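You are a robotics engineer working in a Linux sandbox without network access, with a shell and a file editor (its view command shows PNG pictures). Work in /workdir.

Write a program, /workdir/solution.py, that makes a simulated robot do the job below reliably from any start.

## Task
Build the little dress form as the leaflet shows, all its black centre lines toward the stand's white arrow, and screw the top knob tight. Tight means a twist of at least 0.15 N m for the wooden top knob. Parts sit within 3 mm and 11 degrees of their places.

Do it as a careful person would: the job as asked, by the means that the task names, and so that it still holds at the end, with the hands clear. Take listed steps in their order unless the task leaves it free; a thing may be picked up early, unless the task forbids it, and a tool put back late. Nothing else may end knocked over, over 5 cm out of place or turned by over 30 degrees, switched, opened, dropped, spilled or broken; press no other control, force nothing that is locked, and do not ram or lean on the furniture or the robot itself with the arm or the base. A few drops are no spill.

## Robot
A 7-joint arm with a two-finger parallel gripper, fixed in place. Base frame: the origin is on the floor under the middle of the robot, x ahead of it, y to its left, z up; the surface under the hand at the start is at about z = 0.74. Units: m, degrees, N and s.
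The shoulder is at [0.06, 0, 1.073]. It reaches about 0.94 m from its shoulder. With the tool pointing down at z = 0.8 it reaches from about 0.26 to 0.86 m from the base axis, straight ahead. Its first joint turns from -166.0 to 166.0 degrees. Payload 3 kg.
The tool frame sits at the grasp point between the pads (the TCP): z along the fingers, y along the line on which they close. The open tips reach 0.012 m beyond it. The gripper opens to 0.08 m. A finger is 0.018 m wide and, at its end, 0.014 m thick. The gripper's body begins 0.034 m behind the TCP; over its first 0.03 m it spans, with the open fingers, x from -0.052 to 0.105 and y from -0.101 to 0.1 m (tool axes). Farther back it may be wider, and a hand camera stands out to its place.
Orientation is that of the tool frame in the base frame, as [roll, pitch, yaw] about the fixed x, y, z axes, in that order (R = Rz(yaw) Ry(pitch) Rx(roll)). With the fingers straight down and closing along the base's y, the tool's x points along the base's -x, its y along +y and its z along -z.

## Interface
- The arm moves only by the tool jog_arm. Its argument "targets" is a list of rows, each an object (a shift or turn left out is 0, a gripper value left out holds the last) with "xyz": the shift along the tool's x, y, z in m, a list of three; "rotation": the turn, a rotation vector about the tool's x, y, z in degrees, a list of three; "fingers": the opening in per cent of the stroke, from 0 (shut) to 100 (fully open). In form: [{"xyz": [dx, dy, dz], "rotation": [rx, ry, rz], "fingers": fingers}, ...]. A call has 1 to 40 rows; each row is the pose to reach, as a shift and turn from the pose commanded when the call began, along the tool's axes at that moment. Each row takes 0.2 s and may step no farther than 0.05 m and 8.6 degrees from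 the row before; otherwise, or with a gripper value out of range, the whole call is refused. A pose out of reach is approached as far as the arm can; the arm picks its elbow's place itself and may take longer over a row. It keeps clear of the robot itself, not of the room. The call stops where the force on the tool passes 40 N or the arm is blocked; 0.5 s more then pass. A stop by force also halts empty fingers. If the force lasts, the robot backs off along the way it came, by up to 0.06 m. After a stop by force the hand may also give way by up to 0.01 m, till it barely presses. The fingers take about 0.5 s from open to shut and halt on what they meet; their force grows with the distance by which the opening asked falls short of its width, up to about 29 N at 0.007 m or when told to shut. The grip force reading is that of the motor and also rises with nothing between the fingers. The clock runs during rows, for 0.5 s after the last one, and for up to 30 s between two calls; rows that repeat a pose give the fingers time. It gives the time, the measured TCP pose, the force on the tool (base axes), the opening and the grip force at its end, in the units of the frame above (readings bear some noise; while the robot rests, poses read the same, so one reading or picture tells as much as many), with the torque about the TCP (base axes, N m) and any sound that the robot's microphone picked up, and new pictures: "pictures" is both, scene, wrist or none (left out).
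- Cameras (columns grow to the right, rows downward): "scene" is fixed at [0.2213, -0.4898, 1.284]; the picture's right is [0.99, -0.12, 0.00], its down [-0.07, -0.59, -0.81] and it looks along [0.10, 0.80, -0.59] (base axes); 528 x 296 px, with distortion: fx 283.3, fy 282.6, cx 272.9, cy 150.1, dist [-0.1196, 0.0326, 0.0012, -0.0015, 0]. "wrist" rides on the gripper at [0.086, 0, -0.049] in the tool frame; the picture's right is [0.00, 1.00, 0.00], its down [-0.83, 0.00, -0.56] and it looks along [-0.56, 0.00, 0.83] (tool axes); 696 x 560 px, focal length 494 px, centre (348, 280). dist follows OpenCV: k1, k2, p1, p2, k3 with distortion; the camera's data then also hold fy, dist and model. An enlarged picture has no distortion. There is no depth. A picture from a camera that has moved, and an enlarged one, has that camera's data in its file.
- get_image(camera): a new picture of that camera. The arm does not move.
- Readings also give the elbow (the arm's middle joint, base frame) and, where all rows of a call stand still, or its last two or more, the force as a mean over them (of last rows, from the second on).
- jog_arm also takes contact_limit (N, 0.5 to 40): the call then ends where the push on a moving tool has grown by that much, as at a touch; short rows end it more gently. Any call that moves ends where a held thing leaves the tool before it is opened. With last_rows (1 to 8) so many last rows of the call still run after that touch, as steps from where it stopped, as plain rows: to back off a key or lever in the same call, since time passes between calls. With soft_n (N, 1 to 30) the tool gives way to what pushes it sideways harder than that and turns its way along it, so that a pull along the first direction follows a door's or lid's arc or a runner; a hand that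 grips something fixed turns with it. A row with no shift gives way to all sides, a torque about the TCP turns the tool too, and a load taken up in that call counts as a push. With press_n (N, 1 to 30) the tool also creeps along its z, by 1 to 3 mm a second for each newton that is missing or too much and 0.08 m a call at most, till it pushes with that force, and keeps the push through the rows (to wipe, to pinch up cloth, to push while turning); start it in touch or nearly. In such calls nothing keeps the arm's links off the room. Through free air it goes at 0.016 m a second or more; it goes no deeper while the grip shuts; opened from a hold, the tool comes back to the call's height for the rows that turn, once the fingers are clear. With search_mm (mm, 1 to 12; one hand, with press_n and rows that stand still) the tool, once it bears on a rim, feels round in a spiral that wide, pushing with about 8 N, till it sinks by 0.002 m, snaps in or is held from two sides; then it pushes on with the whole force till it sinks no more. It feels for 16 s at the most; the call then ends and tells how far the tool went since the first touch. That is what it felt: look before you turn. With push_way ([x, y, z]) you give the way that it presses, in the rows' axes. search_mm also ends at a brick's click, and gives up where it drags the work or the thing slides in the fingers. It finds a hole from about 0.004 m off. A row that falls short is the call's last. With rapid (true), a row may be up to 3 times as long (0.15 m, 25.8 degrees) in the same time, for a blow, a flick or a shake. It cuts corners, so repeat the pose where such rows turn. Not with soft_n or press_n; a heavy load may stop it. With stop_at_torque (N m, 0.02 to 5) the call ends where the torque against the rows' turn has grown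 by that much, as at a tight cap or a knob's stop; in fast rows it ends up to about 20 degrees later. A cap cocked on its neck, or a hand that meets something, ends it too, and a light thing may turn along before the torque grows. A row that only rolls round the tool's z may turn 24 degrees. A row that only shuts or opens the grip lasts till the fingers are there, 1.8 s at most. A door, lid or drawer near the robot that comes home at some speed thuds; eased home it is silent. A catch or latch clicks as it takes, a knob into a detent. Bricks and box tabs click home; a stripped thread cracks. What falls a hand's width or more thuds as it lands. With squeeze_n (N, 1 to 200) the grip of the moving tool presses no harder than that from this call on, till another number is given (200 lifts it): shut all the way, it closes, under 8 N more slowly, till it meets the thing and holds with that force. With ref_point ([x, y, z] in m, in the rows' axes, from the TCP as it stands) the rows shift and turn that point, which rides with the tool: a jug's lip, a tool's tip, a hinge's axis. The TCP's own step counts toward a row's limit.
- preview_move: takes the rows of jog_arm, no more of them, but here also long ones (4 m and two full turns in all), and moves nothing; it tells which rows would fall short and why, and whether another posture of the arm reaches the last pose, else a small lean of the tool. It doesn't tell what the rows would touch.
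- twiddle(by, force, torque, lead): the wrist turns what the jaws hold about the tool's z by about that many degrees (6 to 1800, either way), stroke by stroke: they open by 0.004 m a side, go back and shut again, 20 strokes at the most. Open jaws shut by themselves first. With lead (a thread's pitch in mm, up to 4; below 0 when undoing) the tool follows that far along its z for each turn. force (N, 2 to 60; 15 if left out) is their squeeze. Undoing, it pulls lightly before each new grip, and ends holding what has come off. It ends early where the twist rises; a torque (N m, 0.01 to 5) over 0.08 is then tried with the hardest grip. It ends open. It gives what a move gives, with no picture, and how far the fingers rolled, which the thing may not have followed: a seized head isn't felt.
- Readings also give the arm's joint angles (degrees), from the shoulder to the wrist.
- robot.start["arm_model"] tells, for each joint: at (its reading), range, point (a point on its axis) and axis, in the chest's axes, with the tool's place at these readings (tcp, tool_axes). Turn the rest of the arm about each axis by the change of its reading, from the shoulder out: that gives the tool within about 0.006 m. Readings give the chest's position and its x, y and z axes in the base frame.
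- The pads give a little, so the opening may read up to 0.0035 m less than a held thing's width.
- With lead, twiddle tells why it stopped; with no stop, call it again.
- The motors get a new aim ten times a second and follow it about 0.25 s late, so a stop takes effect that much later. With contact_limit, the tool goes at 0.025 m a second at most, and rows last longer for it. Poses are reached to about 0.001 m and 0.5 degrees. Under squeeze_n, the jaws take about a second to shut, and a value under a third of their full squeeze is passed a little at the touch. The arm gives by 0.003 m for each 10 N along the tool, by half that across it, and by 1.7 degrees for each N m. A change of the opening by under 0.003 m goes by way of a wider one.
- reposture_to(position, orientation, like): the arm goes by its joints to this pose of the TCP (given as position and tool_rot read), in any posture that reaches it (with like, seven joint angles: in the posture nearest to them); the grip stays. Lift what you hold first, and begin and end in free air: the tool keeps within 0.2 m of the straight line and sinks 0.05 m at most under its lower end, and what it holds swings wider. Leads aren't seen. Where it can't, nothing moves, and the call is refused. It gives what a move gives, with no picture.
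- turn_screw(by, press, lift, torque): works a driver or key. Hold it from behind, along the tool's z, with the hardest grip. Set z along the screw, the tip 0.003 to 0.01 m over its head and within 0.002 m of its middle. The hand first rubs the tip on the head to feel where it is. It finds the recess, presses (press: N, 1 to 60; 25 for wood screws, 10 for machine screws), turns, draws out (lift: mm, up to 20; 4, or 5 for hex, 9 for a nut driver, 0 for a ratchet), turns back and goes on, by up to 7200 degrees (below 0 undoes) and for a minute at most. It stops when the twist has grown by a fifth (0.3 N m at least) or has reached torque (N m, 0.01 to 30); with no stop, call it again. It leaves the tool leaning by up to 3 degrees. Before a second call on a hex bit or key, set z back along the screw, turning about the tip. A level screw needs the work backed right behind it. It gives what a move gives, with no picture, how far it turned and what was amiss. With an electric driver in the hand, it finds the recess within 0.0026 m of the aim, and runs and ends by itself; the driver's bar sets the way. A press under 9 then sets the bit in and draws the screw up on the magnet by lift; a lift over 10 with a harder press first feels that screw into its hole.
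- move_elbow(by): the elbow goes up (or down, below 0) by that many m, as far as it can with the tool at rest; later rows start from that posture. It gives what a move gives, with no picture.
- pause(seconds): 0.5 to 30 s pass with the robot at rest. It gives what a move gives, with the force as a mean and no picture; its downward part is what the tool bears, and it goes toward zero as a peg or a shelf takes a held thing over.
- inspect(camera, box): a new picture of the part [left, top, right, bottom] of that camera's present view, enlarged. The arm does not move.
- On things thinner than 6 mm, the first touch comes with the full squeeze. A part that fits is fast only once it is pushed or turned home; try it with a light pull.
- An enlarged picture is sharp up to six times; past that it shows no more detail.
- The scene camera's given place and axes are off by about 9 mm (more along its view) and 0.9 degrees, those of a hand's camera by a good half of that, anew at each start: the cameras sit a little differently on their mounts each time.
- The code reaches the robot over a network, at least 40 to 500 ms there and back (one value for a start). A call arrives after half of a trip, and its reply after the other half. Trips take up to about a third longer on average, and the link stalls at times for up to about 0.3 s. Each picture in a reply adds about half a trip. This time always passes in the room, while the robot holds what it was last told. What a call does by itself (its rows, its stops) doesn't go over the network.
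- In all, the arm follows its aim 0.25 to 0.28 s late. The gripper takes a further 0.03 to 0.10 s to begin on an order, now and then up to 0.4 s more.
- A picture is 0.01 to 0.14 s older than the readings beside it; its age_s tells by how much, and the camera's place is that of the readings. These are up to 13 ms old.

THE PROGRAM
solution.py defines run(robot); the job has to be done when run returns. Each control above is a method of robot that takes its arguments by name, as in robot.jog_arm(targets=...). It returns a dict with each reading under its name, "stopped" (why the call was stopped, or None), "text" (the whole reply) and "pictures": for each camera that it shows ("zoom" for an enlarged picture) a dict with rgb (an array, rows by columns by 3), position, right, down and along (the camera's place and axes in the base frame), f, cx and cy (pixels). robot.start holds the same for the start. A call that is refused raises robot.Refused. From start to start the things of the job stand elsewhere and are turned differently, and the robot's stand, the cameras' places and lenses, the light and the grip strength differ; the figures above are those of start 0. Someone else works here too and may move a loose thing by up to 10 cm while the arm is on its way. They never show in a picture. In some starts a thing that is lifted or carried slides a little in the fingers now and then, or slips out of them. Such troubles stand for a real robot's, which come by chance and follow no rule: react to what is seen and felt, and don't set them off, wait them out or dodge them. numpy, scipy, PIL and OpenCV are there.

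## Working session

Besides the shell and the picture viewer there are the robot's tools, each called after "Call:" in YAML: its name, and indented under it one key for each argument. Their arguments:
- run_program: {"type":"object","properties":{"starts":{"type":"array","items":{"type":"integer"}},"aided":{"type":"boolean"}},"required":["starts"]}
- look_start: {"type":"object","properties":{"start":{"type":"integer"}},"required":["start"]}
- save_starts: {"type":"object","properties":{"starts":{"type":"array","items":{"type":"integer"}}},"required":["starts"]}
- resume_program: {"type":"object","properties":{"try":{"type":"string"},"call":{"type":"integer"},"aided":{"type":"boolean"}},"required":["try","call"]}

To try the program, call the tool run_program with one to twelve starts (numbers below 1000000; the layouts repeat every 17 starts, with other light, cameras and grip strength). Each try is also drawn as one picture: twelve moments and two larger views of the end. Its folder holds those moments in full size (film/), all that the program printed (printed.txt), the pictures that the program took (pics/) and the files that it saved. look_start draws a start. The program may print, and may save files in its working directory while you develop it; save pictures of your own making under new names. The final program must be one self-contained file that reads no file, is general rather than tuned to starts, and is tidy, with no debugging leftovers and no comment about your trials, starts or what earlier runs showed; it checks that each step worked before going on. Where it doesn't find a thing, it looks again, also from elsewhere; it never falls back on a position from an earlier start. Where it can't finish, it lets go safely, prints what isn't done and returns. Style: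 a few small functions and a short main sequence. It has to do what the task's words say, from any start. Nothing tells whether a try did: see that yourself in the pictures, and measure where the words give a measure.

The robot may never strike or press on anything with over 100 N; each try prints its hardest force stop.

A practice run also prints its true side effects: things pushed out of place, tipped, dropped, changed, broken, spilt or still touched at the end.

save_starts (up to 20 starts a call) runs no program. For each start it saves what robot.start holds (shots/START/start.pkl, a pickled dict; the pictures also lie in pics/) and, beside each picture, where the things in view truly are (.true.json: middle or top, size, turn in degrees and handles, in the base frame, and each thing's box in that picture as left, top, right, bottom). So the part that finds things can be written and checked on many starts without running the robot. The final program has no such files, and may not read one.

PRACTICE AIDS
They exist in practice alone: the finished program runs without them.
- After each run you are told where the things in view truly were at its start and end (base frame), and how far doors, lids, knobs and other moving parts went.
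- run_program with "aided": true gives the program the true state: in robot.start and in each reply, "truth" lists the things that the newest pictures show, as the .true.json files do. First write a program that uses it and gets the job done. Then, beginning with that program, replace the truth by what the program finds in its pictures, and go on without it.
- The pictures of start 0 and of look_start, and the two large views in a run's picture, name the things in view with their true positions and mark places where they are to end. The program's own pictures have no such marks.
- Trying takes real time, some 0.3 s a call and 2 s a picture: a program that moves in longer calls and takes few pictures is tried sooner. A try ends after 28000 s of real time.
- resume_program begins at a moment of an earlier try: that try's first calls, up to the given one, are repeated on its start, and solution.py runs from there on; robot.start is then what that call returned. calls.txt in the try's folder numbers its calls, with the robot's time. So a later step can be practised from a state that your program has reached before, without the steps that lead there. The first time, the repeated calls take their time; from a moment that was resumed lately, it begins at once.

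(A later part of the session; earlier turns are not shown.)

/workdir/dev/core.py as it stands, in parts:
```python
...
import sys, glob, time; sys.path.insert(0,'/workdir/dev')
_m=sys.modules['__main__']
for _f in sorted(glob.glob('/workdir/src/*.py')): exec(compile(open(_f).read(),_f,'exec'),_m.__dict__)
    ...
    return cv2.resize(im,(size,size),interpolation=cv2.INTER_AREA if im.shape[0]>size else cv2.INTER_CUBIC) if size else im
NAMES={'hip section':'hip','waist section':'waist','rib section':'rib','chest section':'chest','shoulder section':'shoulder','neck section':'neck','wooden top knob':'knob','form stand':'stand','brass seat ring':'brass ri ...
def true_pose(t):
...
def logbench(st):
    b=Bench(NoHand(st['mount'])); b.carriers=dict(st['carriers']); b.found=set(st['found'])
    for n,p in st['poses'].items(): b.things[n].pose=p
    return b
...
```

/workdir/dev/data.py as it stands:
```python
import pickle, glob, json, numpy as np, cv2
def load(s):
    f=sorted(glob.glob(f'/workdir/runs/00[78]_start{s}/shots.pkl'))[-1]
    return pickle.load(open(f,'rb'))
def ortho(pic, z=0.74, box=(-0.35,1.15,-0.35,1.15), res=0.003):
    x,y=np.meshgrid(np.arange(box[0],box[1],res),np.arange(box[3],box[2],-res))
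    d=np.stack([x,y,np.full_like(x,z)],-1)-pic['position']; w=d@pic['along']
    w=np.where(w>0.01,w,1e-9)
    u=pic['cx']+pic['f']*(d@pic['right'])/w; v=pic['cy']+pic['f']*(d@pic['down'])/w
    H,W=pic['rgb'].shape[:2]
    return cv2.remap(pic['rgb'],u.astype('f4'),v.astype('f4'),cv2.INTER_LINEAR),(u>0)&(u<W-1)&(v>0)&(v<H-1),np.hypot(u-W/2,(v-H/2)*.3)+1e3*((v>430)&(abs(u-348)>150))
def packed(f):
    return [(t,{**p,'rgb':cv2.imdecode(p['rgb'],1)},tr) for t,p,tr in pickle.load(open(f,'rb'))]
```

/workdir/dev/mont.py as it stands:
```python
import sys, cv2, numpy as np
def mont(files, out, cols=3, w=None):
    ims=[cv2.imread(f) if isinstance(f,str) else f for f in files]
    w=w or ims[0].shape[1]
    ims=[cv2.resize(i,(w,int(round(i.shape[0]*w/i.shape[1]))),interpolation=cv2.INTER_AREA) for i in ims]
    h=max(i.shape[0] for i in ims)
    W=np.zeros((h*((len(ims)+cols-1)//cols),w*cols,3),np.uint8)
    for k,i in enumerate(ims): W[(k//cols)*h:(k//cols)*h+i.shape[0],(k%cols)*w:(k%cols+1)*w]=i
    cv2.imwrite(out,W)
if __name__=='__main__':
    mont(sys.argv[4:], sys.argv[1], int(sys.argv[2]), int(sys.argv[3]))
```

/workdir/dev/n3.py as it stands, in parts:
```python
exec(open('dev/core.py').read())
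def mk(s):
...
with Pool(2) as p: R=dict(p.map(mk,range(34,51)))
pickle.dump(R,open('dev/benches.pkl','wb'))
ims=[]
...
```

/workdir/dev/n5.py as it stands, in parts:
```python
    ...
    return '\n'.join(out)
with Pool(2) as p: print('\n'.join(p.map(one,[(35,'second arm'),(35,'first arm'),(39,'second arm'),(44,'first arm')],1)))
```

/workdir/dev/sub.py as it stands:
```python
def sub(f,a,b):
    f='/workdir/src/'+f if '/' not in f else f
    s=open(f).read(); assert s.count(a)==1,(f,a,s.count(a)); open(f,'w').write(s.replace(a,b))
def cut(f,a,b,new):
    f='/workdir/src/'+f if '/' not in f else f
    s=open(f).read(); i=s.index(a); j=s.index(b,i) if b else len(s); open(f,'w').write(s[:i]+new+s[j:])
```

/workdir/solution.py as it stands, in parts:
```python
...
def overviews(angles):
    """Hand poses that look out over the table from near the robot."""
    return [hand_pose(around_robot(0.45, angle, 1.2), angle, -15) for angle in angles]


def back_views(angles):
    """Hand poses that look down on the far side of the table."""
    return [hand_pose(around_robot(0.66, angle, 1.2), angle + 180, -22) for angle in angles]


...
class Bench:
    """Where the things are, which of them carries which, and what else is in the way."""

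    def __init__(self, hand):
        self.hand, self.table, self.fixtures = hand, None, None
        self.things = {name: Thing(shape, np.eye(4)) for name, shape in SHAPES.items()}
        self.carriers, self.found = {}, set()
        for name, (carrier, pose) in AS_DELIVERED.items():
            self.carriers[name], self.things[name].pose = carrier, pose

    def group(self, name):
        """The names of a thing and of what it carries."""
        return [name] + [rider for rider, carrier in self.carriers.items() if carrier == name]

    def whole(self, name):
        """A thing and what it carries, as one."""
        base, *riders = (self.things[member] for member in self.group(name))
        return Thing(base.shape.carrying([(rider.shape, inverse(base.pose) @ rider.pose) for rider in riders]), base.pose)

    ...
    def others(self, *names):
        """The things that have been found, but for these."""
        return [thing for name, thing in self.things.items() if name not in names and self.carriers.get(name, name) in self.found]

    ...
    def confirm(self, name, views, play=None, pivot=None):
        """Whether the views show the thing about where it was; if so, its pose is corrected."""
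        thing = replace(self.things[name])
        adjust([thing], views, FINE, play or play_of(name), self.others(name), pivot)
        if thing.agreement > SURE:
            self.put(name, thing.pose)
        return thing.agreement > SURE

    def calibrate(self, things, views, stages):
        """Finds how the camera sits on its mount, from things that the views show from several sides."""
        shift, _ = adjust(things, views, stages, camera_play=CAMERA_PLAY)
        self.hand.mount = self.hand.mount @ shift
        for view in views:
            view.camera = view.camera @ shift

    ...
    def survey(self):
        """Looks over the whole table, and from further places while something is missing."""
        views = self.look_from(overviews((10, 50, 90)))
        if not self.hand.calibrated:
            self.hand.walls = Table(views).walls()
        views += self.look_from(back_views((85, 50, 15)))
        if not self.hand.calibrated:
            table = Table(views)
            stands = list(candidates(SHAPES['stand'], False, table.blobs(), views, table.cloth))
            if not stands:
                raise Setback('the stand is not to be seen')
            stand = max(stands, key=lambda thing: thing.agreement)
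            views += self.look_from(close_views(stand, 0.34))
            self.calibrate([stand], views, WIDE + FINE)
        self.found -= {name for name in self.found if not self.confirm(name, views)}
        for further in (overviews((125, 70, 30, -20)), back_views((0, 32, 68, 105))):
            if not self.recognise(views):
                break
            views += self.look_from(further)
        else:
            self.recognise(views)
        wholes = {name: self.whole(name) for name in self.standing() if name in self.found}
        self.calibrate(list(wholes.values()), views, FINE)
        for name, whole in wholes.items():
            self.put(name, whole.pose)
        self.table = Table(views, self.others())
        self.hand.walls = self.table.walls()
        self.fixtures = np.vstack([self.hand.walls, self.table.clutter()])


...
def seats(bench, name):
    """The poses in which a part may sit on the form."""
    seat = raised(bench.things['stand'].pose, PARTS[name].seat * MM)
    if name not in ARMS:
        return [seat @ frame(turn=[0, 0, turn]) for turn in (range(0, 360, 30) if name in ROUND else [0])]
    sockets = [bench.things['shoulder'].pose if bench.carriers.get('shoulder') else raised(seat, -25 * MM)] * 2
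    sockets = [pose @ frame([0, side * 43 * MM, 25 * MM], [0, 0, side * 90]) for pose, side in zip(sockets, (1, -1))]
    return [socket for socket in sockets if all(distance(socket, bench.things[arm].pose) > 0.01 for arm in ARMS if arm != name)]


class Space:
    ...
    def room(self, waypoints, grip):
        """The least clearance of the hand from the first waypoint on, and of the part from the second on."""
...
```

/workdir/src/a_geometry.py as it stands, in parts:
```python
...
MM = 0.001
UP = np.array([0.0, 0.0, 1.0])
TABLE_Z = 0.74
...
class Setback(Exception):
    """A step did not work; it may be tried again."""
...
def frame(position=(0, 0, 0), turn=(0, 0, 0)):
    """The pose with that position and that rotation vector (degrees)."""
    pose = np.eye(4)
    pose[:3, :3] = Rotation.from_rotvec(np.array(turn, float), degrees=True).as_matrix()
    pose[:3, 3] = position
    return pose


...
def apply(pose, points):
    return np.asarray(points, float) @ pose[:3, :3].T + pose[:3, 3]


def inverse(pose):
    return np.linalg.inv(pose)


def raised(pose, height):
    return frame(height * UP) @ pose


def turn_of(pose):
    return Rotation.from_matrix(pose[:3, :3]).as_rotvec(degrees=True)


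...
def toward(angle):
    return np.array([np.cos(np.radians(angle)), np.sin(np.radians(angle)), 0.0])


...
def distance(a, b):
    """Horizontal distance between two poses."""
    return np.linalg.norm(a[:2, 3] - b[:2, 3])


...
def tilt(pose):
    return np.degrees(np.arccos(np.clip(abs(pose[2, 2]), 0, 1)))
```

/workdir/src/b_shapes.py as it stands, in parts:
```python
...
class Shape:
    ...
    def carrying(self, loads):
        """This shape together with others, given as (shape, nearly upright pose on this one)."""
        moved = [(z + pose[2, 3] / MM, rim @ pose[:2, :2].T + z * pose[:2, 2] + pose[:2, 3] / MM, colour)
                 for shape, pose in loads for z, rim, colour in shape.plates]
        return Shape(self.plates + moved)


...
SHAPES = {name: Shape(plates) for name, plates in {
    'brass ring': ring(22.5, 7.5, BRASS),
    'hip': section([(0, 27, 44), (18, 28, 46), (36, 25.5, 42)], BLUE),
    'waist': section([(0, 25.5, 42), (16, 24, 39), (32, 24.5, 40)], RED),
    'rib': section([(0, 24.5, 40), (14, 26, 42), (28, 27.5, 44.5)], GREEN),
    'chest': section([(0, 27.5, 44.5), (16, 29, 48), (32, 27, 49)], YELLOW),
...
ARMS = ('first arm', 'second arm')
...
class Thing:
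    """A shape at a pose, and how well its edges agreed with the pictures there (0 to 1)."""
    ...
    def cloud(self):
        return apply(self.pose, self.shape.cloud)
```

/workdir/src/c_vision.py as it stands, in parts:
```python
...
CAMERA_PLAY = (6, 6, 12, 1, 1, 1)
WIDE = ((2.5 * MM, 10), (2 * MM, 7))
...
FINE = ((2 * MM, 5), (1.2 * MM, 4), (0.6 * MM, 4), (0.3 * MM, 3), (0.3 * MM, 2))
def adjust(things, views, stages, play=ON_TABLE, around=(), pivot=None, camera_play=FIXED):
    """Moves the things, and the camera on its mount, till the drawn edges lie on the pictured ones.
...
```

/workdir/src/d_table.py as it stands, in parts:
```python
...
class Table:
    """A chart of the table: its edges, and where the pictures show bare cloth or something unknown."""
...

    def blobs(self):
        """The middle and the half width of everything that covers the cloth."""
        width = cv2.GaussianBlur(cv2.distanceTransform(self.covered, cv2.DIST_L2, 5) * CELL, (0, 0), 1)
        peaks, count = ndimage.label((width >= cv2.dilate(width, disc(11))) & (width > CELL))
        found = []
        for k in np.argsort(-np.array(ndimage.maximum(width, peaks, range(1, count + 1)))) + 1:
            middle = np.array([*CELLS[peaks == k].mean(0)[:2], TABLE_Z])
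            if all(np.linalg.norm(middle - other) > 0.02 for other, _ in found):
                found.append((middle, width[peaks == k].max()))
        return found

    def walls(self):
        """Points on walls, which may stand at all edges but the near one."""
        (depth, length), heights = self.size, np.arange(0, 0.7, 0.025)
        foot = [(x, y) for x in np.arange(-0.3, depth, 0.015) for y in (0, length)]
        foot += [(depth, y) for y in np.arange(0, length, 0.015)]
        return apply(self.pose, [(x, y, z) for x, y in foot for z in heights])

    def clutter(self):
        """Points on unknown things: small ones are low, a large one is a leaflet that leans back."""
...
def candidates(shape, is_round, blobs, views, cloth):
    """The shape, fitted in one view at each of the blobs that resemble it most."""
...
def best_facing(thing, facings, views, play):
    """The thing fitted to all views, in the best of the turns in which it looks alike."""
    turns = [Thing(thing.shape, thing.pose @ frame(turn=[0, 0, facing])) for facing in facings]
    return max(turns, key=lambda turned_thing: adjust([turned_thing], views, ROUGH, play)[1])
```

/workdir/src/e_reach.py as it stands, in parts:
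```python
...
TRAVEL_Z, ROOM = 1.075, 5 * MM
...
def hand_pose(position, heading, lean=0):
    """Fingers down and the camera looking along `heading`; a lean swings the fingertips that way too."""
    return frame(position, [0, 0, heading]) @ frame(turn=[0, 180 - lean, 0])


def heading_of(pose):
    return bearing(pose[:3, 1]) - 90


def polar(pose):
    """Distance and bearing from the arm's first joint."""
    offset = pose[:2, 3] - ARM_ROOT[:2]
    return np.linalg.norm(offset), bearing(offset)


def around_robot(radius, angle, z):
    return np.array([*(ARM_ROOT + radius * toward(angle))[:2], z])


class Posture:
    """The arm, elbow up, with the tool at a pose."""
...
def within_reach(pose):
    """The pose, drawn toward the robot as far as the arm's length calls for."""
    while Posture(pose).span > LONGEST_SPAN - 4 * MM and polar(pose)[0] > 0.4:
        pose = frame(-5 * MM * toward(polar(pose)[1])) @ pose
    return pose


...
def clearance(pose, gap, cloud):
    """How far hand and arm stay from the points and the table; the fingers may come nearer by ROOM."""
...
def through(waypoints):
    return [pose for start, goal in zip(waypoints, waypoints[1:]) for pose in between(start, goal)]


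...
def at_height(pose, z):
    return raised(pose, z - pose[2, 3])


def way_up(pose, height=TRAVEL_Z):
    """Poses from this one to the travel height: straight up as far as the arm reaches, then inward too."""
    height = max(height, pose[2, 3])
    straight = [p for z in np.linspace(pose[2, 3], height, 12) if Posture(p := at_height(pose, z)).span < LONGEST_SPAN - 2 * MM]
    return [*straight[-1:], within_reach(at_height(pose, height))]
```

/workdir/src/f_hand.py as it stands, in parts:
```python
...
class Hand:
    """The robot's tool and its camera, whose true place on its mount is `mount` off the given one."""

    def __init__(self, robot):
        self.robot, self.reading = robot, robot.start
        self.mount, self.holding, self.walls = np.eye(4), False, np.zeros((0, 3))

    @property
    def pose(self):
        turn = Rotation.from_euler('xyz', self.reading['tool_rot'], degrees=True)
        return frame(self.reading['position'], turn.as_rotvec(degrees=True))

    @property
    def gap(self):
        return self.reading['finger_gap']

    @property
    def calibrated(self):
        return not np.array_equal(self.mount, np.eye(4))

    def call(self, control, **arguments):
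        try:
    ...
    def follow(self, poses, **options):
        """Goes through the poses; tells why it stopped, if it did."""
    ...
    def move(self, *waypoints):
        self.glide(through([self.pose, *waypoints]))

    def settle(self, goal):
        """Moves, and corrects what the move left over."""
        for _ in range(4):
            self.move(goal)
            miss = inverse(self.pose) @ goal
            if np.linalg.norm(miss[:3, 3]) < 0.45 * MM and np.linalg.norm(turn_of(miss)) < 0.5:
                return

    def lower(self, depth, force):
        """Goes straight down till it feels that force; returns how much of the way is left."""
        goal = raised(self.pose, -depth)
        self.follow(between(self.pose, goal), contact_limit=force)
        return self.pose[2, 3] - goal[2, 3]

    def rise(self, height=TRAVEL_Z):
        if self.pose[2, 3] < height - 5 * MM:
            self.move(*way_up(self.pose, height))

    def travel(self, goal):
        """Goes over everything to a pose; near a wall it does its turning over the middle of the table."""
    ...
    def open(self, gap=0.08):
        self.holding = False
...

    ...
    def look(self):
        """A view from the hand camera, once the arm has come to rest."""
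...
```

```bash
cd /workdir && cat > src/g_bench.py <<'E'


# ---------------------------------------------------------------- the parts, and what is known of the bench

@dataclass
class Part:
    """The height of a part's seat on the stand, and how it is held (mm and degrees, in its own axes)."""
    seat: float
    width: float
    fingertips: float
    headings: tuple
    middle: float = 0.0


ANY, SQUARE, ACROSS = tuple(range(0, 360, 15)), (0, 90, 180, 270), (90, 270)
ALONG_HOOK = (0, 180, 15, -15, 165, 195, 28, -28, 152, 208)
PARTS = {
    'brass ring': Part(50, 45, -4.5, ANY), 'hip': Part(56, 56, 18, ACROSS), 'waist': Part(92, 50, 14, ACROSS),
    'rib': Part(124, 55, 10, ACROSS), 'chest': Part(152, 58, 14, ACROSS), 'shoulder': Part(184, 53, 4, ACROSS),
    'neck': Part(214, 31, 5, SQUARE), 'steel ring': Part(234, 30, -4.5, SQUARE), 'knob': Part(240, 27, 9, ANY),
    **dict.fromkeys(ARMS, Part(209, 24, -15, ALONG_HOOK, middle=28))}
STEPS = tuple(PARTS)
PARTS.update({'stand': Part(0, 10, 208, SQUARE), 'arm rest': Part(0, 24, 142, (0, 180)), 'ring rest': Part(0, 0, 0, ANY, 6)})
RINGS = ('brass ring', 'steel ring')
ROUND = (*RINGS, 'knob')
HANGING = frame(turn=[0, 3, 0])
AS_DELIVERED = {
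    'brass ring': ('ring rest', frame([-32 * MM, 0, 8 * MM])),
    'steel ring': ('ring rest', frame([37.5 * MM, 0, 8 * MM])),
    'first arm': ('arm rest', frame([16.5 * MM, 0, 160 * MM]) @ HANGING),
    'second arm': ('arm rest', frame([-16.5 * MM, 0, 160 * MM], [0, 0, 180]) @ HANGING)}
FACINGS = {'neck': SQUARE, 'stand': range(0, 360, 20), 'arm rest': (0, 90), **dict.fromkeys(ROUND, (0,))}
SURE = 0.5


def play_of(name, upward=0):
    """How a thing may differ from where it is expected: mm along, and degrees about, its own axes."""
    return (20, 20, upward, *[5 * (name in ARMS)] * 2, 20 * (name not in ROUND))


def overviews(angles):
    """Hand poses that look out over the table from near the robot."""
    return [hand_pose(around_robot(0.45, angle, 1.2), angle, -15) for angle in angles]


def back_views(angles):
    """Hand poses that look down on the far side of the table."""
    return [hand_pose(around_robot(0.66, angle, 1.2), angle + 180, -22) for angle in angles]


def close_views(stand, headings=None):
    """Hand poses that look down on the stand, from three sides unless headings are given."""
    headings = headings or polar(stand.pose)[1] + np.array([-95, 20, 140])
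    return [within_reach(hand_pose(stand.place + 0.34 * UP + 0.025 * toward(heading), heading, -5)) for heading in headings]


class Bench:
    """Where the things are, which of them carries which, and what else is in the way."""

    def __init__(self, hand):
        self.hand, self.table, self.fixtures = hand, None, None
        self.things = {name: Thing(shape, np.eye(4)) for name, shape in SHAPES.items()}
        self.carriers, self.found, self.homes = {}, set(), {}
        for name, (carrier, pose) in AS_DELIVERED.items():
            self.carriers[name], self.things[name].pose = carrier, pose

    def group(self, name):
        """The names of a thing and of what it carries."""
        return [name] + [rider for rider, carrier in self.carriers.items() if carrier == name]

    def whole(self, name):
        """A thing and what it carries, as one."""
        base, *riders = (self.things[member] for member in self.group(name))
        loads = [(rider.shape, inverse(base.pose) @ rider.pose) for rider in riders]
        return Thing(base.shape.carrying(loads) if loads else base.shape, base.pose)

    def put(self, name, pose):
        step = pose @ inverse(self.things[name].pose)
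        for member in self.group(name):
            self.things[member].pose = step @ self.things[member].pose

    def loosen(self, name):
        """Notes that a part is carried no longer."""
        self.carriers.pop(name, None)
        self.found.add(name)

    def is_found(self, name):
        return self.carriers.get(name, name) in self.found

    def is_fitted(self, name):
        return self.carriers.get(name) == 'stand'

    def others(self, *names):
        """The things that have been found, but for these."""
        return [thing for name, thing in self.things.items() if name not in names and self.is_found(name)]

    def standing(self):
        return [name for name in self.things if name not in self.carriers]

    def seats(self, name):
        """The poses in which a part may sit on the form."""
        if name not in ARMS:
            seat = raised(self.things['stand'].pose, PARTS[name].seat * MM)
            return [seat @ frame(turn=[0, 0, turn]) for turn in (range(0, 360, 30) if name in ROUND else [0])]
        sockets = [self.things['shoulder'].pose @ frame([0, side * 43 * MM, 25 * MM], [0, 0, side * 90]) for side in (1, -1)]
        return [socket for socket in sockets if all(distance(socket, self.things[arm].pose) > 0.01 for arm in ARMS if arm != name)]

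    def look_from(self, poses):
        views = []
        for pose in poses:
            if clearance(pose, self.hand.gap, self.hand.walls) > 0.02:
                self.hand.travel(pose)
                views.append(self.hand.look())
        return views

    def confirm(self, name, views, upward=0):
        """Whether the views show the thing about where it was; if so, its pose is corrected."""
        thing = self.whole(name)
        adjust([thing], views, FINE, play_of(name, upward), self.others(*self.group(name)))
        if thing.agreement > SURE:
            self.put(name, thing.pose)
        return thing.agreement > SURE

    def confirm_on(self, name, carrier, place, views):
        """Whether the views show the part at that place on a carrier; if so, it is noted as carried."""
        before, self.things[name].pose = self.things[name].pose, place
        if self.confirm(name, views, upward=2):
            miss = inverse(place) @ self.things[name].pose
            if carrier != 'stand' or (np.linalg.norm(miss[:3, 3]) < 3 * MM and np.linalg.norm(turn_of(miss)) < 11):
                self.carriers[name] = carrier
                self.found.discard(name)
                return True
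        self.things[name].pose = before
        return False

    def calibrate(self, things, views, stages):
        """Finds how the camera sits on its mount, from things that the views show from several sides."""
        shift, _ = adjust(things, views, stages, camera_play=CAMERA_PLAY)
        self.hand.mount = self.hand.mount @ shift
        for view in views:
            view.camera = view.camera @ shift

    def seek_on_table(self, names, views):
        """Seeks things among whatever covers the cloth."""
        table = Table(views, self.others())
        blobs = table.blobs()
        options = [(name, best_facing(thing, FACINGS.get(name, (0, 180)), views, play_of(name))) for name in names
                   for thing in candidates(self.whole(name).shape, name in ROUND, blobs, views, table.cloth)]
        for name, thing in sorted(options, key=lambda option: -option[1].agreement):
            taken = any(distance(thing.pose, other.pose) < 0.02 for other in self.others())
            if name not in self.found and thing.agreement > SURE and not taken:
                self.put(name, thing.pose)
                self.found.add(name)

    def recognise(self, views):
        """Seeks what is missing, on the table, on the rests and on the form; tells whether all is found."""
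        self.seek_on_table([name for name in self.standing() if name not in self.found], views)
        for name in STEPS:
            rest, place = AS_DELIVERED.get(name, (None, None))
            if name in RINGS and self.carriers.get(name) == rest and rest in self.found and not self.confirm(name, views):
                del self.carriers[name]
                self.seek_on_table([name], views)
            places = [(rest, self.things[rest].pose @ place)] if rest in self.found else []
            if 'stand' in self.found and all(map(self.is_fitted, STEPS[:STEPS.index(name)])):
                places += [('stand', seat) for seat in self.seats(name)[:2]]
            for carrier, place in places:
                if name not in self.carriers and name not in self.found:
                    self.confirm_on(name, carrier, place, views)
        return all(map(self.is_found, self.things))

    def first_calibration(self, views):
        """Adds close views of the stand, and calibrates the camera on it."""
        table = Table(views)
        stands = list(candidates(SHAPES['stand'], False, table.blobs(), views, table.cloth))
        if not stands:
            raise Setback('the stand is not to be seen')
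        stand = max(stands, key=lambda thing: thing.agreement)
        views += self.look_from(close_views(stand))
        self.calibrate([stand], views, WIDE + FINE)

    def survey(self):
        """Looks over the whole table, and from further places while something is missing."""
        views = self.look_from(overviews((10, 50, 90)))
        if not self.hand.calibrated:
            self.hand.walls = Table(views).walls()
        views += self.look_from(back_views((85, 50, 15)))
        if not self.hand.calibrated:
            self.first_calibration(views)
        elif 'stand' in self.found:
            views += self.look_from(close_views(self.things['stand']))
        self.found -= {name for name in self.found if not self.confirm(name, views)}
        further = [overviews((125, 70, 30, -20)), back_views((0, 32, 68, 105))]
        while not self.recognise(views) and further:
            views += self.look_from(further.pop(0))
        wholes = {name: self.whole(name) for name in self.found}
        self.calibrate(list(wholes.values()), views, FINE)
        for name, whole in wholes.items():
            self.put(name, whole.pose)
            self.homes.setdefault(name, whole.pose)
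        self.table = Table(views, self.others())
        self.hand.walls = self.table.walls()
        self.fixtures = np.vstack([self.hand.walls, self.table.clutter()])
E
cat > src/h_plan.py <<'E'


# ---------------------------------------------------------------- choosing grips and ways

LEANS = (0, -8, 8, -15, 15, -22, 22, -28, 28)
COMPROMISES = ((12 * MM, LEANS[:3]), (8 * MM, LEANS[:7]), (ROOM, LEANS))
SIDESTEPS = ((12, 0), (2, 0), (2, 55), (2, -55))
LIFT, HIGH_TRAVEL_Z = 0.045, 1.19
STUD_Z, LOWEST_OVER_POST = TABLE_Z + 249 * MM, TABLE_Z + 222 * MM
FARTHEST_STAND, FARTHEST_FROM_HOME = 0.765, 0.041
LIFTED = ('stand', 'arm rest', 'knob')


def opening(name):
    return (PARTS[name].width + 16) * MM


def holds(name, leans, fingertips, headings):
    return [hand_pose(MM * np.array([PARTS[name].middle, 0, fingertips + toward(abs(lean)) @ [12, 9, 0]]), heading, lean)
            for lean in leans for heading in headings]


def grips(name, leans=LEANS):
    """Poses of the tool in a thing's axes, the most upright first."""
    return holds(name, leans, PARTS[name].fingertips, PARTS[name].headings)


def presses(name):
    """Poses of the tool with its closed fingers on top of a thing."""
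    return holds(name, LEANS[:5], 2 if name == 'ring rest' else SHAPES[name].high[2] / MM, ANY)


class Space:
    """The free space for the hand with a thing, among all other things but those named."""

    def __init__(self, bench, name, ignored=(), gap=None):
        self.name, self.load, self.gap = name, bench.whole(name).shape.cloud[::5], opening(name) if gap is None else gap
        self.cloud = np.vstack([bench.fixtures] + [thing.cloud for thing in bench.others(*bench.group(name), *ignored)])
        self.tree = cKDTree(self.cloud)

    def room_around(self, points):
        return self.tree.query(points, distance_upper_bound=0.2)[0].min()

    def is_clear(self, poses, need, grip=None):
        """Whether the hand has that much room at these poses; with a grip, the thing too."""
        if not Posture(poses[0]).possible:
            return False
        near = self.cloud[np.abs(self.cloud[:, :2] - poses[len(poses) // 2][:2, 3]).max(1) < 0.33]
        return all(clearance(pose, self.gap, near) >= need
                   and (grip is None or self.room_around(apply(pose @ inverse(grip), self.load)) >= need - 2 * MM)
                   for pose in poses)

    def way(self, pose, grip, need):
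        """Waypoints from the hold on the thing at that pose up to the travel height; None if there is no room."""
        at, lifted = pose @ grip, raised(pose @ grip, LIFT)
        if self.is_clear([at, lifted], need):
            for step in SIDESTEPS if self.name in ARMS else [(0, 0)]:
                beside = frame(MM * pose[:3, :2] @ step) @ lifted
                onward = [beside, *way_up(beside, HIGH_TRAVEL_Z if self.name in ARMS else TRAVEL_Z)]
                if self.is_clear([beside, *through(onward)], need, grip if self.name in STEPS else None):
                    return [at, lifted, *onward]
        return None


@dataclass
class Fitting:
    """A grip, the way on which it takes the part out, the number of its seat, and the way from there."""
    grip: np.ndarray
    way_out: list
    seat: int
    way_in: list


def fittings(bench, name, compromises=COMPROMISES):
    """The grips with which a part can be both picked up and fitted, best first."""
    pick = Space(bench, name, ['ring rest'] if name in RINGS else [])
    fit = Space(bench, name, [] if name in ARMS else bench.group('stand'))
    for need, leans in compromises:
        for grip in grips(name, [0] if name == 'knob' else leans):
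            way_out = pick.way(bench.things[name].pose, grip, need)
            for number, seat in enumerate(bench.seats(name) if way_out else []):
                short = 0 if name in ARMS else max(0, LOWEST_OVER_POST - (seat @ grip)[2, 3])
                if way_in := fit.way(raised(seat, short), grip, need):
                    yield Fitting(grip, way_out, number, way_in)
                    break


def other_places(bench, name):
    """Places on the table for a thing, the nearest first; a rest stays near its home."""
    pose, home, space = bench.things[name].pose, bench.homes.get(name), Space(bench, name)
    for radius, angle, turn in itertools.product(np.arange(0.02, 0.3, 0.02), ANY, (0, 20, -20) if name == 'arm rest' else [0]):
        place = frame(radius * toward(polar(pose)[1] + 180 + angle)) @ pose @ frame(turn=[0, 0, turn])
        if name.endswith('rest') and (distance(place, home) > FARTHEST_FROM_HOME or abs(turn_of(inverse(home) @ place)[2]) > 22):
            continue
        points = apply(place, space.load)
        if bench.table.holds(points) and space.room_around(points) > (0.03 if name == 'stand' else 0.012):
            yield place


def plan_shift(bench, name, suits):
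    """How to shift a thing to the nearest place that suits: the hold, its way, the lift and the place."""
    start, space = bench.things[name].pose, Space(bench, name, gap=None if name in LIFTED else 0)
    options = ((hold, space.way(start, hold, need)) for need in (0.012, ROOM)
               for hold in (grips(name) if name in LIFTED else presses(name)))
    options = list(itertools.islice(((hold, way) for hold, way in options if way), 8))
    for place in other_places(bench, name) if options else []:
        bench.put(name, place)
        suitable = suits()
        bench.put(name, start)
        for (hold, way), lift in itertools.product(options * suitable, (0.012, 0.028, 0.055) if name in LIFTED else [0]):
            path = through([raised(start @ hold, lift), raised(place @ hold, lift)])
            if space.is_clear(path, ROOM, hold) and space.way(place, hold, ROOM):
                return hold, way, lift, place
    raise Setback(f'there is no room to take hold of the {name} and move it')
E
cat > src/i_job.py <<'E'


# ---------------------------------------------------------------- handling the things

PEG_LENGTH = 0.02
PEG_TRIES = [np.zeros(3)] + [radius * MM * toward(angle + 30 * radius) for radius, step in ((1.2, 60), (2.3, 30))
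                             for angle in range(0, 360, step)]


def come_down(hand, way):
    hand.travel(way[-1])
    hand.move(*way[-2:0:-1])


def reach_for(bench, name, hold, way, gap):
    """Brings the fingers onto or around a thing, looking twice on the way whether it is still there."""
    hand = bench.hand
    hand.open(max(gap, 0.06))
    for stop in (lambda: hand.travel(way[-1]), lambda: hand.move(*way[-2:0:-1])):
        stop()
        if not bench.confirm(name, [hand.look()]):
            raise Setback(f'the {name} is no longer where it was')
    goal = bench.things[name].pose @ hold
    goal = raised(goal, max(0, TABLE_Z + 14 * MM - goal[2, 3]))
    hand.open(gap)
    hand.settle(raised(goal, LIFT))
    if hand.lower(LIFT, 4) > 2.5 * MM:
        raise Setback(f'the fingers met something on their way to the {name}')


def pick(bench, name, grip, way):
    reach_for(bench, name, grip, way, opening(name))
    bench.hand.grip(PARTS[name].width * MM)
    bench.loosen(name)


def let_go(hand, name):
    """Opens the fingers and lifts them clear."""
    hand.open(opening(name))
    hand.move(raised(hand.pose, LIFT))


def drag(bench, name, press, way, place):
    """Draws a thing over the cloth under the closed fingers."""
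    hand = bench.hand
    reach_for(bench, name, press, way, 0)
    path = np.linspace(hand.pose, at_height(place @ press, hand.pose[2, 3]), int(distance(hand.pose, place @ press) / 0.008) + 2)
    hand.follow([hand.pose] * 4 + [frame(pose[:3, 3] - hand.pose[:3, 3]) @ hand.pose for pose in path], press_n=5, push_way=hand.down)
    hand.move(raised(hand.pose, LIFT))


def lift_over(bench, name, grip, way, lift, place):
    """Lifts a thing a little and sets it down at another place."""
    hand = bench.hand
    pick(bench, name, grip, way)
    start = hand.pose
    hand.move(raised(start, lift), raised(place @ grip, lift))
    hand.lower(lift + 4 * MM, 4)
    let_go(hand, name)


def shift(bench, name, suits):
    """Moves a thing to the nearest place that suits."""
    hold, way, lift, place = plan_shift(bench, name, suits)
    if lift:
        lift_over(bench, name, hold, way, lift, place)
    else:
        drag(bench, name, hold, way, place)
    bench.put(name, place)
    bench.survey()


def make_room(bench, name):
    """Brings the stand, and then the part or its rest, to where the hand can work."""
    if polar(bench.things['stand'].pose)[0] > FARTHEST_STAND:
        shift(bench, 'stand', lambda: polar(bench.things['stand'].pose)[0] < FARTHEST_STAND - 0.025)
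    if not any(fittings(bench, name)):
        for compromises in (COMPROMISES[:1], COMPROMISES[1:2], COMPROMISES[2:]):
            try:
                return shift(bench, bench.carriers.get(name, name), lambda: any(fittings(bench, name, compromises)))
            except Setback:
                if compromises == COMPROMISES[2:]:
                    raise


def aim(bench, name, fitting):
    """Sees how the part lies in the fingers and where the form stands; gives the tool's pose for the seat."""
    hand = bench.hand
    bench.things[name].pose = hand.pose @ fitting.grip_inverse
    view = hand.look()
    if not bench.confirm(name, [view], upward=5):
        raise Setback('it lies badly in the fingers')
    stand = bench.things['stand'].pose
    if not bench.confirm('stand', [view]):
        raise Setback('the stand is no longer where it was')
    if distance(stand, bench.things['stand'].pose) < 1.5 * MM:
        bench.put('stand', stand)
    return bench.seats(name)[fitting.seat] @ inverse(bench.things[name].pose) @ hand.pose


def thread(bench, name, fitting):
    """Lowers a part over the stud as far as the hand can follow it."""
    hand = bench.hand
    hand.travel(fitting.way_in[-1])
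    hover = at_height(fitting.way_in[0], STUD_Z + 0.015 + fitting.grip[2, 3])
    hand.move(hover)
    goal = aim(bench, name, fitting)
    lowest = max(LOWEST_OVER_POST, goal[2, 3] + {'steel ring': 4 * MM, 'knob': 5 * MM}.get(name, 0))
    hand.settle(at_height(goal, goal[2, 3] + STUD_Z + 4 * MM - TABLE_Z - PARTS[name].seat * MM))
    if hand.lower(hand.pose[2, 3] - lowest, 3) > 2 * MM:
        hand.follow([hand.pose] * 3, press_n=4, search_mm=3, push_way=hand.down)
    if hand.pose[2, 3] > lowest + 2.5 * MM:
        raise Setback('it does not go onto the post')


def screw_tight(bench):
    hand = bench.hand
    hand.holding = False
    for _ in range(6):
        stopped = hand.call('twiddle', by=1800, lead=1.0, torque=0.25)
        if stopped and 'torque asked for' in stopped:
            return
    raise Setback('it does not come tight')


def peg_in(hand, goal):
    """Lowers a peg gently into its hole, trying close by where it meets the rim."""
    for offset in PEG_TRIES:
        hand.settle(raised(frame(offset) @ goal, PEG_LENGTH + 4 * MM))
        if hand.lower(PEG_LENGTH + 3 * MM, 3) < PEG_LENGTH / 3:
            return
        hand.move(at_height(hand.pose, goal[2, 3] + PEG_LENGTH + 4 * MM))
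    raise Setback('its peg does not find the hole')


def hang(bench, name, fitting):
    come_down(bench.hand, fitting.way_in)
    peg_in(bench.hand, aim(bench, name, fitting))


def check_seat(bench, name, seat):
    """Looks whether the part sits in its place, from another side too if it does not seem to."""
    stand, views = bench.things['stand'], []
    for headings in ([heading_of(bench.hand.pose)], None):
        views += bench.look_from(close_views(stand, headings))
        bench.things[name].pose = bench.seats(name)[seat]
        if bench.confirm('stand', views) and bench.confirm_on(name, 'stand', bench.seats(name)[seat] @ sag(name), views):
            return
    raise Setback('it does not sit in its place')


def sag(name):
    return HANGING if name in ARMS else np.eye(4)


def put_back(bench, name, way):
    """Returns the part in the fingers to where it was taken from."""
    hand = bench.hand
    hand.move(raised(hand.pose, LIFT))
    hand.rise(way[-1][2, 3])
    come_down(hand, way)
    if name in ARMS:
        peg_in(hand, way[0])
    else:
        hand.lower(LIFT, 3)
    let_go(hand, name)


def install(bench, name, attempt):
    """Takes a part to its place on the form; each further attempt uses another grip, if there is one."""
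    make_room(bench, name)
    options = list(itertools.islice(fittings(bench, name), attempt + 1))
    if not options:
        raise Setback('there is no room to take hold of it')
    fitting = options[-1]
    fitting.grip_inverse = inverse(fitting.grip)
    pick(bench, name, fitting.grip, fitting.way_out)
    fitting.way_out[0] = bench.hand.pose
    try:
        bench.hand.move(raised(bench.hand.pose, LIFT), *fitting.way_out[2:])
        (hang if name in ARMS else thread)(bench, name, fitting)
    except Setback:
        if bench.hand.holding:
            put_back(bench, name, fitting.way_out)
        raise
    if name == 'knob':
        screw_tight(bench)
    let_go(bench.hand, name)
    check_seat(bench, name, fitting.seat)


def withdraw(hand):
    """Lets go and lifts the hand clear of everything."""
    try:
        if hand.holding:
            hand.open(min(0.08, hand.gap + 0.016))
        hand.rise()
    except Setback as setback:
        print(f'The hand could not be lifted: {setback}')


def complete(bench, name):
    """Fits a part, looking over the table anew after each setback; tells whether it is done."""
    for attempt in range(4):
        try:
            if attempt or bench.table is None:
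                bench.survey()
            if not (bench.is_found(name) and bench.is_found('stand')):
                raise Setback('it, or the stand, is not to be seen')
            if not bench.is_fitted(name):
                install(bench, name, attempt)
            return True
        except Setback as setback:
            print(f'{name}: {setback}')
            withdraw(bench.hand)
    return False
E
cat > src/z_run.py <<'E'


def run(robot):
    bench = Bench(Hand(robot))
    done = list(itertools.takewhile(lambda name: complete(bench, name), STEPS))
    withdraw(bench.hand)
    print('The dress form is built.' if len(done) == len(STEPS) else f'Not done: {", ".join(STEPS[len(done):])}.')
E
python3 - <<'E'
exec(open('dev/sub.py').read())
sub('d_table.py',"    def blobs(self):","""    def holds(self, points):
        \"\"\"Whether the points lie over the table, well away from its edges.\"\"\"
        local = apply(inverse(self.pose), points)[:, :2]
        return np.all((local > 0.03) & (local < self.size - 0.03))

    def blobs(self):""")
sub('f_hand.py',"    @property\n    def calibrated","""    @property
    def down(self):
        \"\"\"Straight down, in the tool's axes.\"\"\"
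        return (-self.pose[2, :3]).tolist()

    @property
    def calibrated""")
E
cat > dev/n4.py <<'E'
exec(open('dev/core.py').read())
R=pickle.load(open('dev/benches.pkl','rb'))
def bench_of(s):
    st,tb,fx=R[s]; b=logbench(st); b.table=tb; b.fixtures=fx; b.homes={n:t.pose for n,t in b.things.items()}; return b
def lean(g): return f'{-np.degrees(np.arcsin(g[2,0])):.0f}'
def shift(b,name,suits):
    hold,way,lift,place=plan_shift(b,name,suits); p=b.things[name].pose
    b.o.append(f'[shift {name} {distance(p,place)*1e3:.0f}mm turn {turn_of(inverse(p)@place)[2]:.0f} lean {lean(hold)} lift {lift}]'); b.put(name,place)
def one(s):
    b=bench_of(s); b.o=o=[]; t0=time.time()
    for n in STEPS:
        try: make_room(b,n)
        except Setback as e: o.append(f'!!{e}')
        p=next(fittings(b,n),None)
        if p and (tilt(p.grip)>1 or n in ARMS): o.append(f'{n[:6]}:{lean(p.grip)}'+(f'h{heading_of(p.grip):.0f}' if n in ARMS else ''))
        b.things[n].pose=b.seats(n)[p.seat if p else 0]; b.carriers[n]='stand'; b.found.discard(n)
    print(s,f'L{s%17} {time.time()-t0:.0f}s',' '.join(o),flush=True)
if __name__=='__main__':
  with Pool(2) as p: p.map(one,range(34,51),1)
E
time timeout 550 python3 dev/n4.py
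```

```text
34 L0 9s should:-8 first :8h-180 second:8h28
37 L3 6s [shift shoulder 20mm turn 0 lean 0 lift 0] should:-8 first :8h-180 second:8h-180
38 L4 4s first :8h-180 second:8h-180
35 L1 63s brass :-8 !!there is no room to take hold of the chest and move it first :8h-180 !!there is no room to take hold of the arm rest and move it
40 L6 7s first :8h28 second:8h-180
41 L7 8s brass :-8 waist:-8 steel :-15 first :8h-180 second:8h-28
39 L5 61s !!there is no room to take hold of the waist and move it [shift shoulder 20mm turn 0 lean 0 lift 0] [shift knob 20mm turn -0 lean -8 lift 0.012] first :8h-180 [shift arm rest 20mm turn 0 lean -15 lift 0.012] second:15h28
43 L9 7s chest:22 [shift shoulder 60mm turn 0 lean 0 lift 0] first :8h-180 second:8h-28
44 L10 8s !!there is no room to take hold of the knob and move it !!there is no room to take hold of the arm rest and move it second:15h-195
45 L11 5s waist:8 first :8h-180 second:8h-180
46 L12 4s first :-22h0 second:8h-180
48 L14 5s [shift waist 20mm turn 0 lean 0 lift 0] waist:-8 first :15h-165 second:15h-195
47 L13 7s first :15h-195 second:-22h-15
49 L15 5s [shift shoulder 40mm turn -0 lean 0 lift 0] first :8h-180 second:8h-180
50 L16 6s rib:-8 first :8h-180 second:-22h0multiprocessing.pool.RemoteTraceback: 
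"""
Traceback (most recent call last):
  File "/workdir/dev/n4.py", line 12, in one
    try: make_room(b,n)
         ~~~~~~~~~^^^^^
  File "/workdir/src/i_job.py", line 76, in make_room
    shift(bench, 'stand', lambda: polar(bench.things['stand'].pose)[0] < FARTHEST_STAND - 0.025)
    ~~~~~^^^^^^^^^^^^^^^^^^^^^^^^^^^^^^^^^^^^^^^^^^^^^^^^^^^^^^^^^^^^^^^^^^^^^^^^^^^^^^^^^^^^^^^
  File "/workdir/dev/n4.py", line 7, in shift
    hold,way,lift,place=plan_shift(b,name,suits); p=b.things[name].pose
                        ~~~~~~~~~~^^^^^^^^^^^^^^
  File "/workdir/src/h_plan.py", line 110, in plan_shift
    for (hold, way), lift in itertools.product(options * suitable, (0.012, 0.028, 0.055) if name in LIFTED else [0]):
                                               ~~~~~~~~^~~~~~~~~~
TypeError: can't multiply sequence by non-int of type 'numpy.bool'
"""

The above exception was the direct cause of the following exception:

Traceback (most recent call last):
  File "/workdir/dev/n4.py", line 19, in <module>
    with Pool(2) as p: p.map(one,range(34,51),1)
                       ~~~~~^^^^^^^^^^^^^^^^^^^^
TypeError: can't multiply sequence by non-int of type 'numpy.bool'

real	1m44.182s
user	3m21.975s
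sys	0m2.485s
```

```bash
cd /workdir && ls && ls src dev && wc -l src/*
```

```text
dev
lay.py
leaf.png
m.png
m_scene.png
pics
runs
shots
solution.py
src
start0
dev:
aid1.py
aidlib.py
base.py
benches.pkl
build.sh
cal.pkl
core.py
core0.py
data.py
exp2.py
exp3.py
exp4.py
exp5.py
exp6.py
fit.py
m1.py
m2.py
m3.py
m4.py
m5.py
m6.py
m7.py
m8.py
mont.py
mounts.pkl
n1.py
n2.py
n3.py
n4.py
n5.py
reach.py
s0.pkl
stitch.py
sub.py
trace.py
v1.py
v2.py
v3.py
v4.py
z_survey.py

src:
a_geometry.py
b_shapes.py
c_vision.py
d_table.py
e_reach.py
f_hand.py
g_bench.py
h_plan.py
i_job.py
z_run.py
   73 src/a_geometry.py
  125 src/b_shapes.py
  173 src/c_vision.py
  136 src/d_table.py
  117 src/e_reach.py
  114 src/f_hand.py
  202 src/g_bench.py
  114 src/h_plan.py
  216 src/i_job.py
    7 src/z_run.py
 1277 total
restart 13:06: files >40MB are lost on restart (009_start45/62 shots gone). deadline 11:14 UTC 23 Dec
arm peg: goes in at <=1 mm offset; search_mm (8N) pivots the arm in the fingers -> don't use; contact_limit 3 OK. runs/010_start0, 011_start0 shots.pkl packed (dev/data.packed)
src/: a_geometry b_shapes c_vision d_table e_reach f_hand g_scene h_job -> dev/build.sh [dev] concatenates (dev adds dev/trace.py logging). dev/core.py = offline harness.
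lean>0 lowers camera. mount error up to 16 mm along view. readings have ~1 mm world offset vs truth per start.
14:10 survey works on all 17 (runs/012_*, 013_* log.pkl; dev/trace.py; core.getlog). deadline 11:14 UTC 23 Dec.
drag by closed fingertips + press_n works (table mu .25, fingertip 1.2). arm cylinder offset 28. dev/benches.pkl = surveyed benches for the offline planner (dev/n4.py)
```

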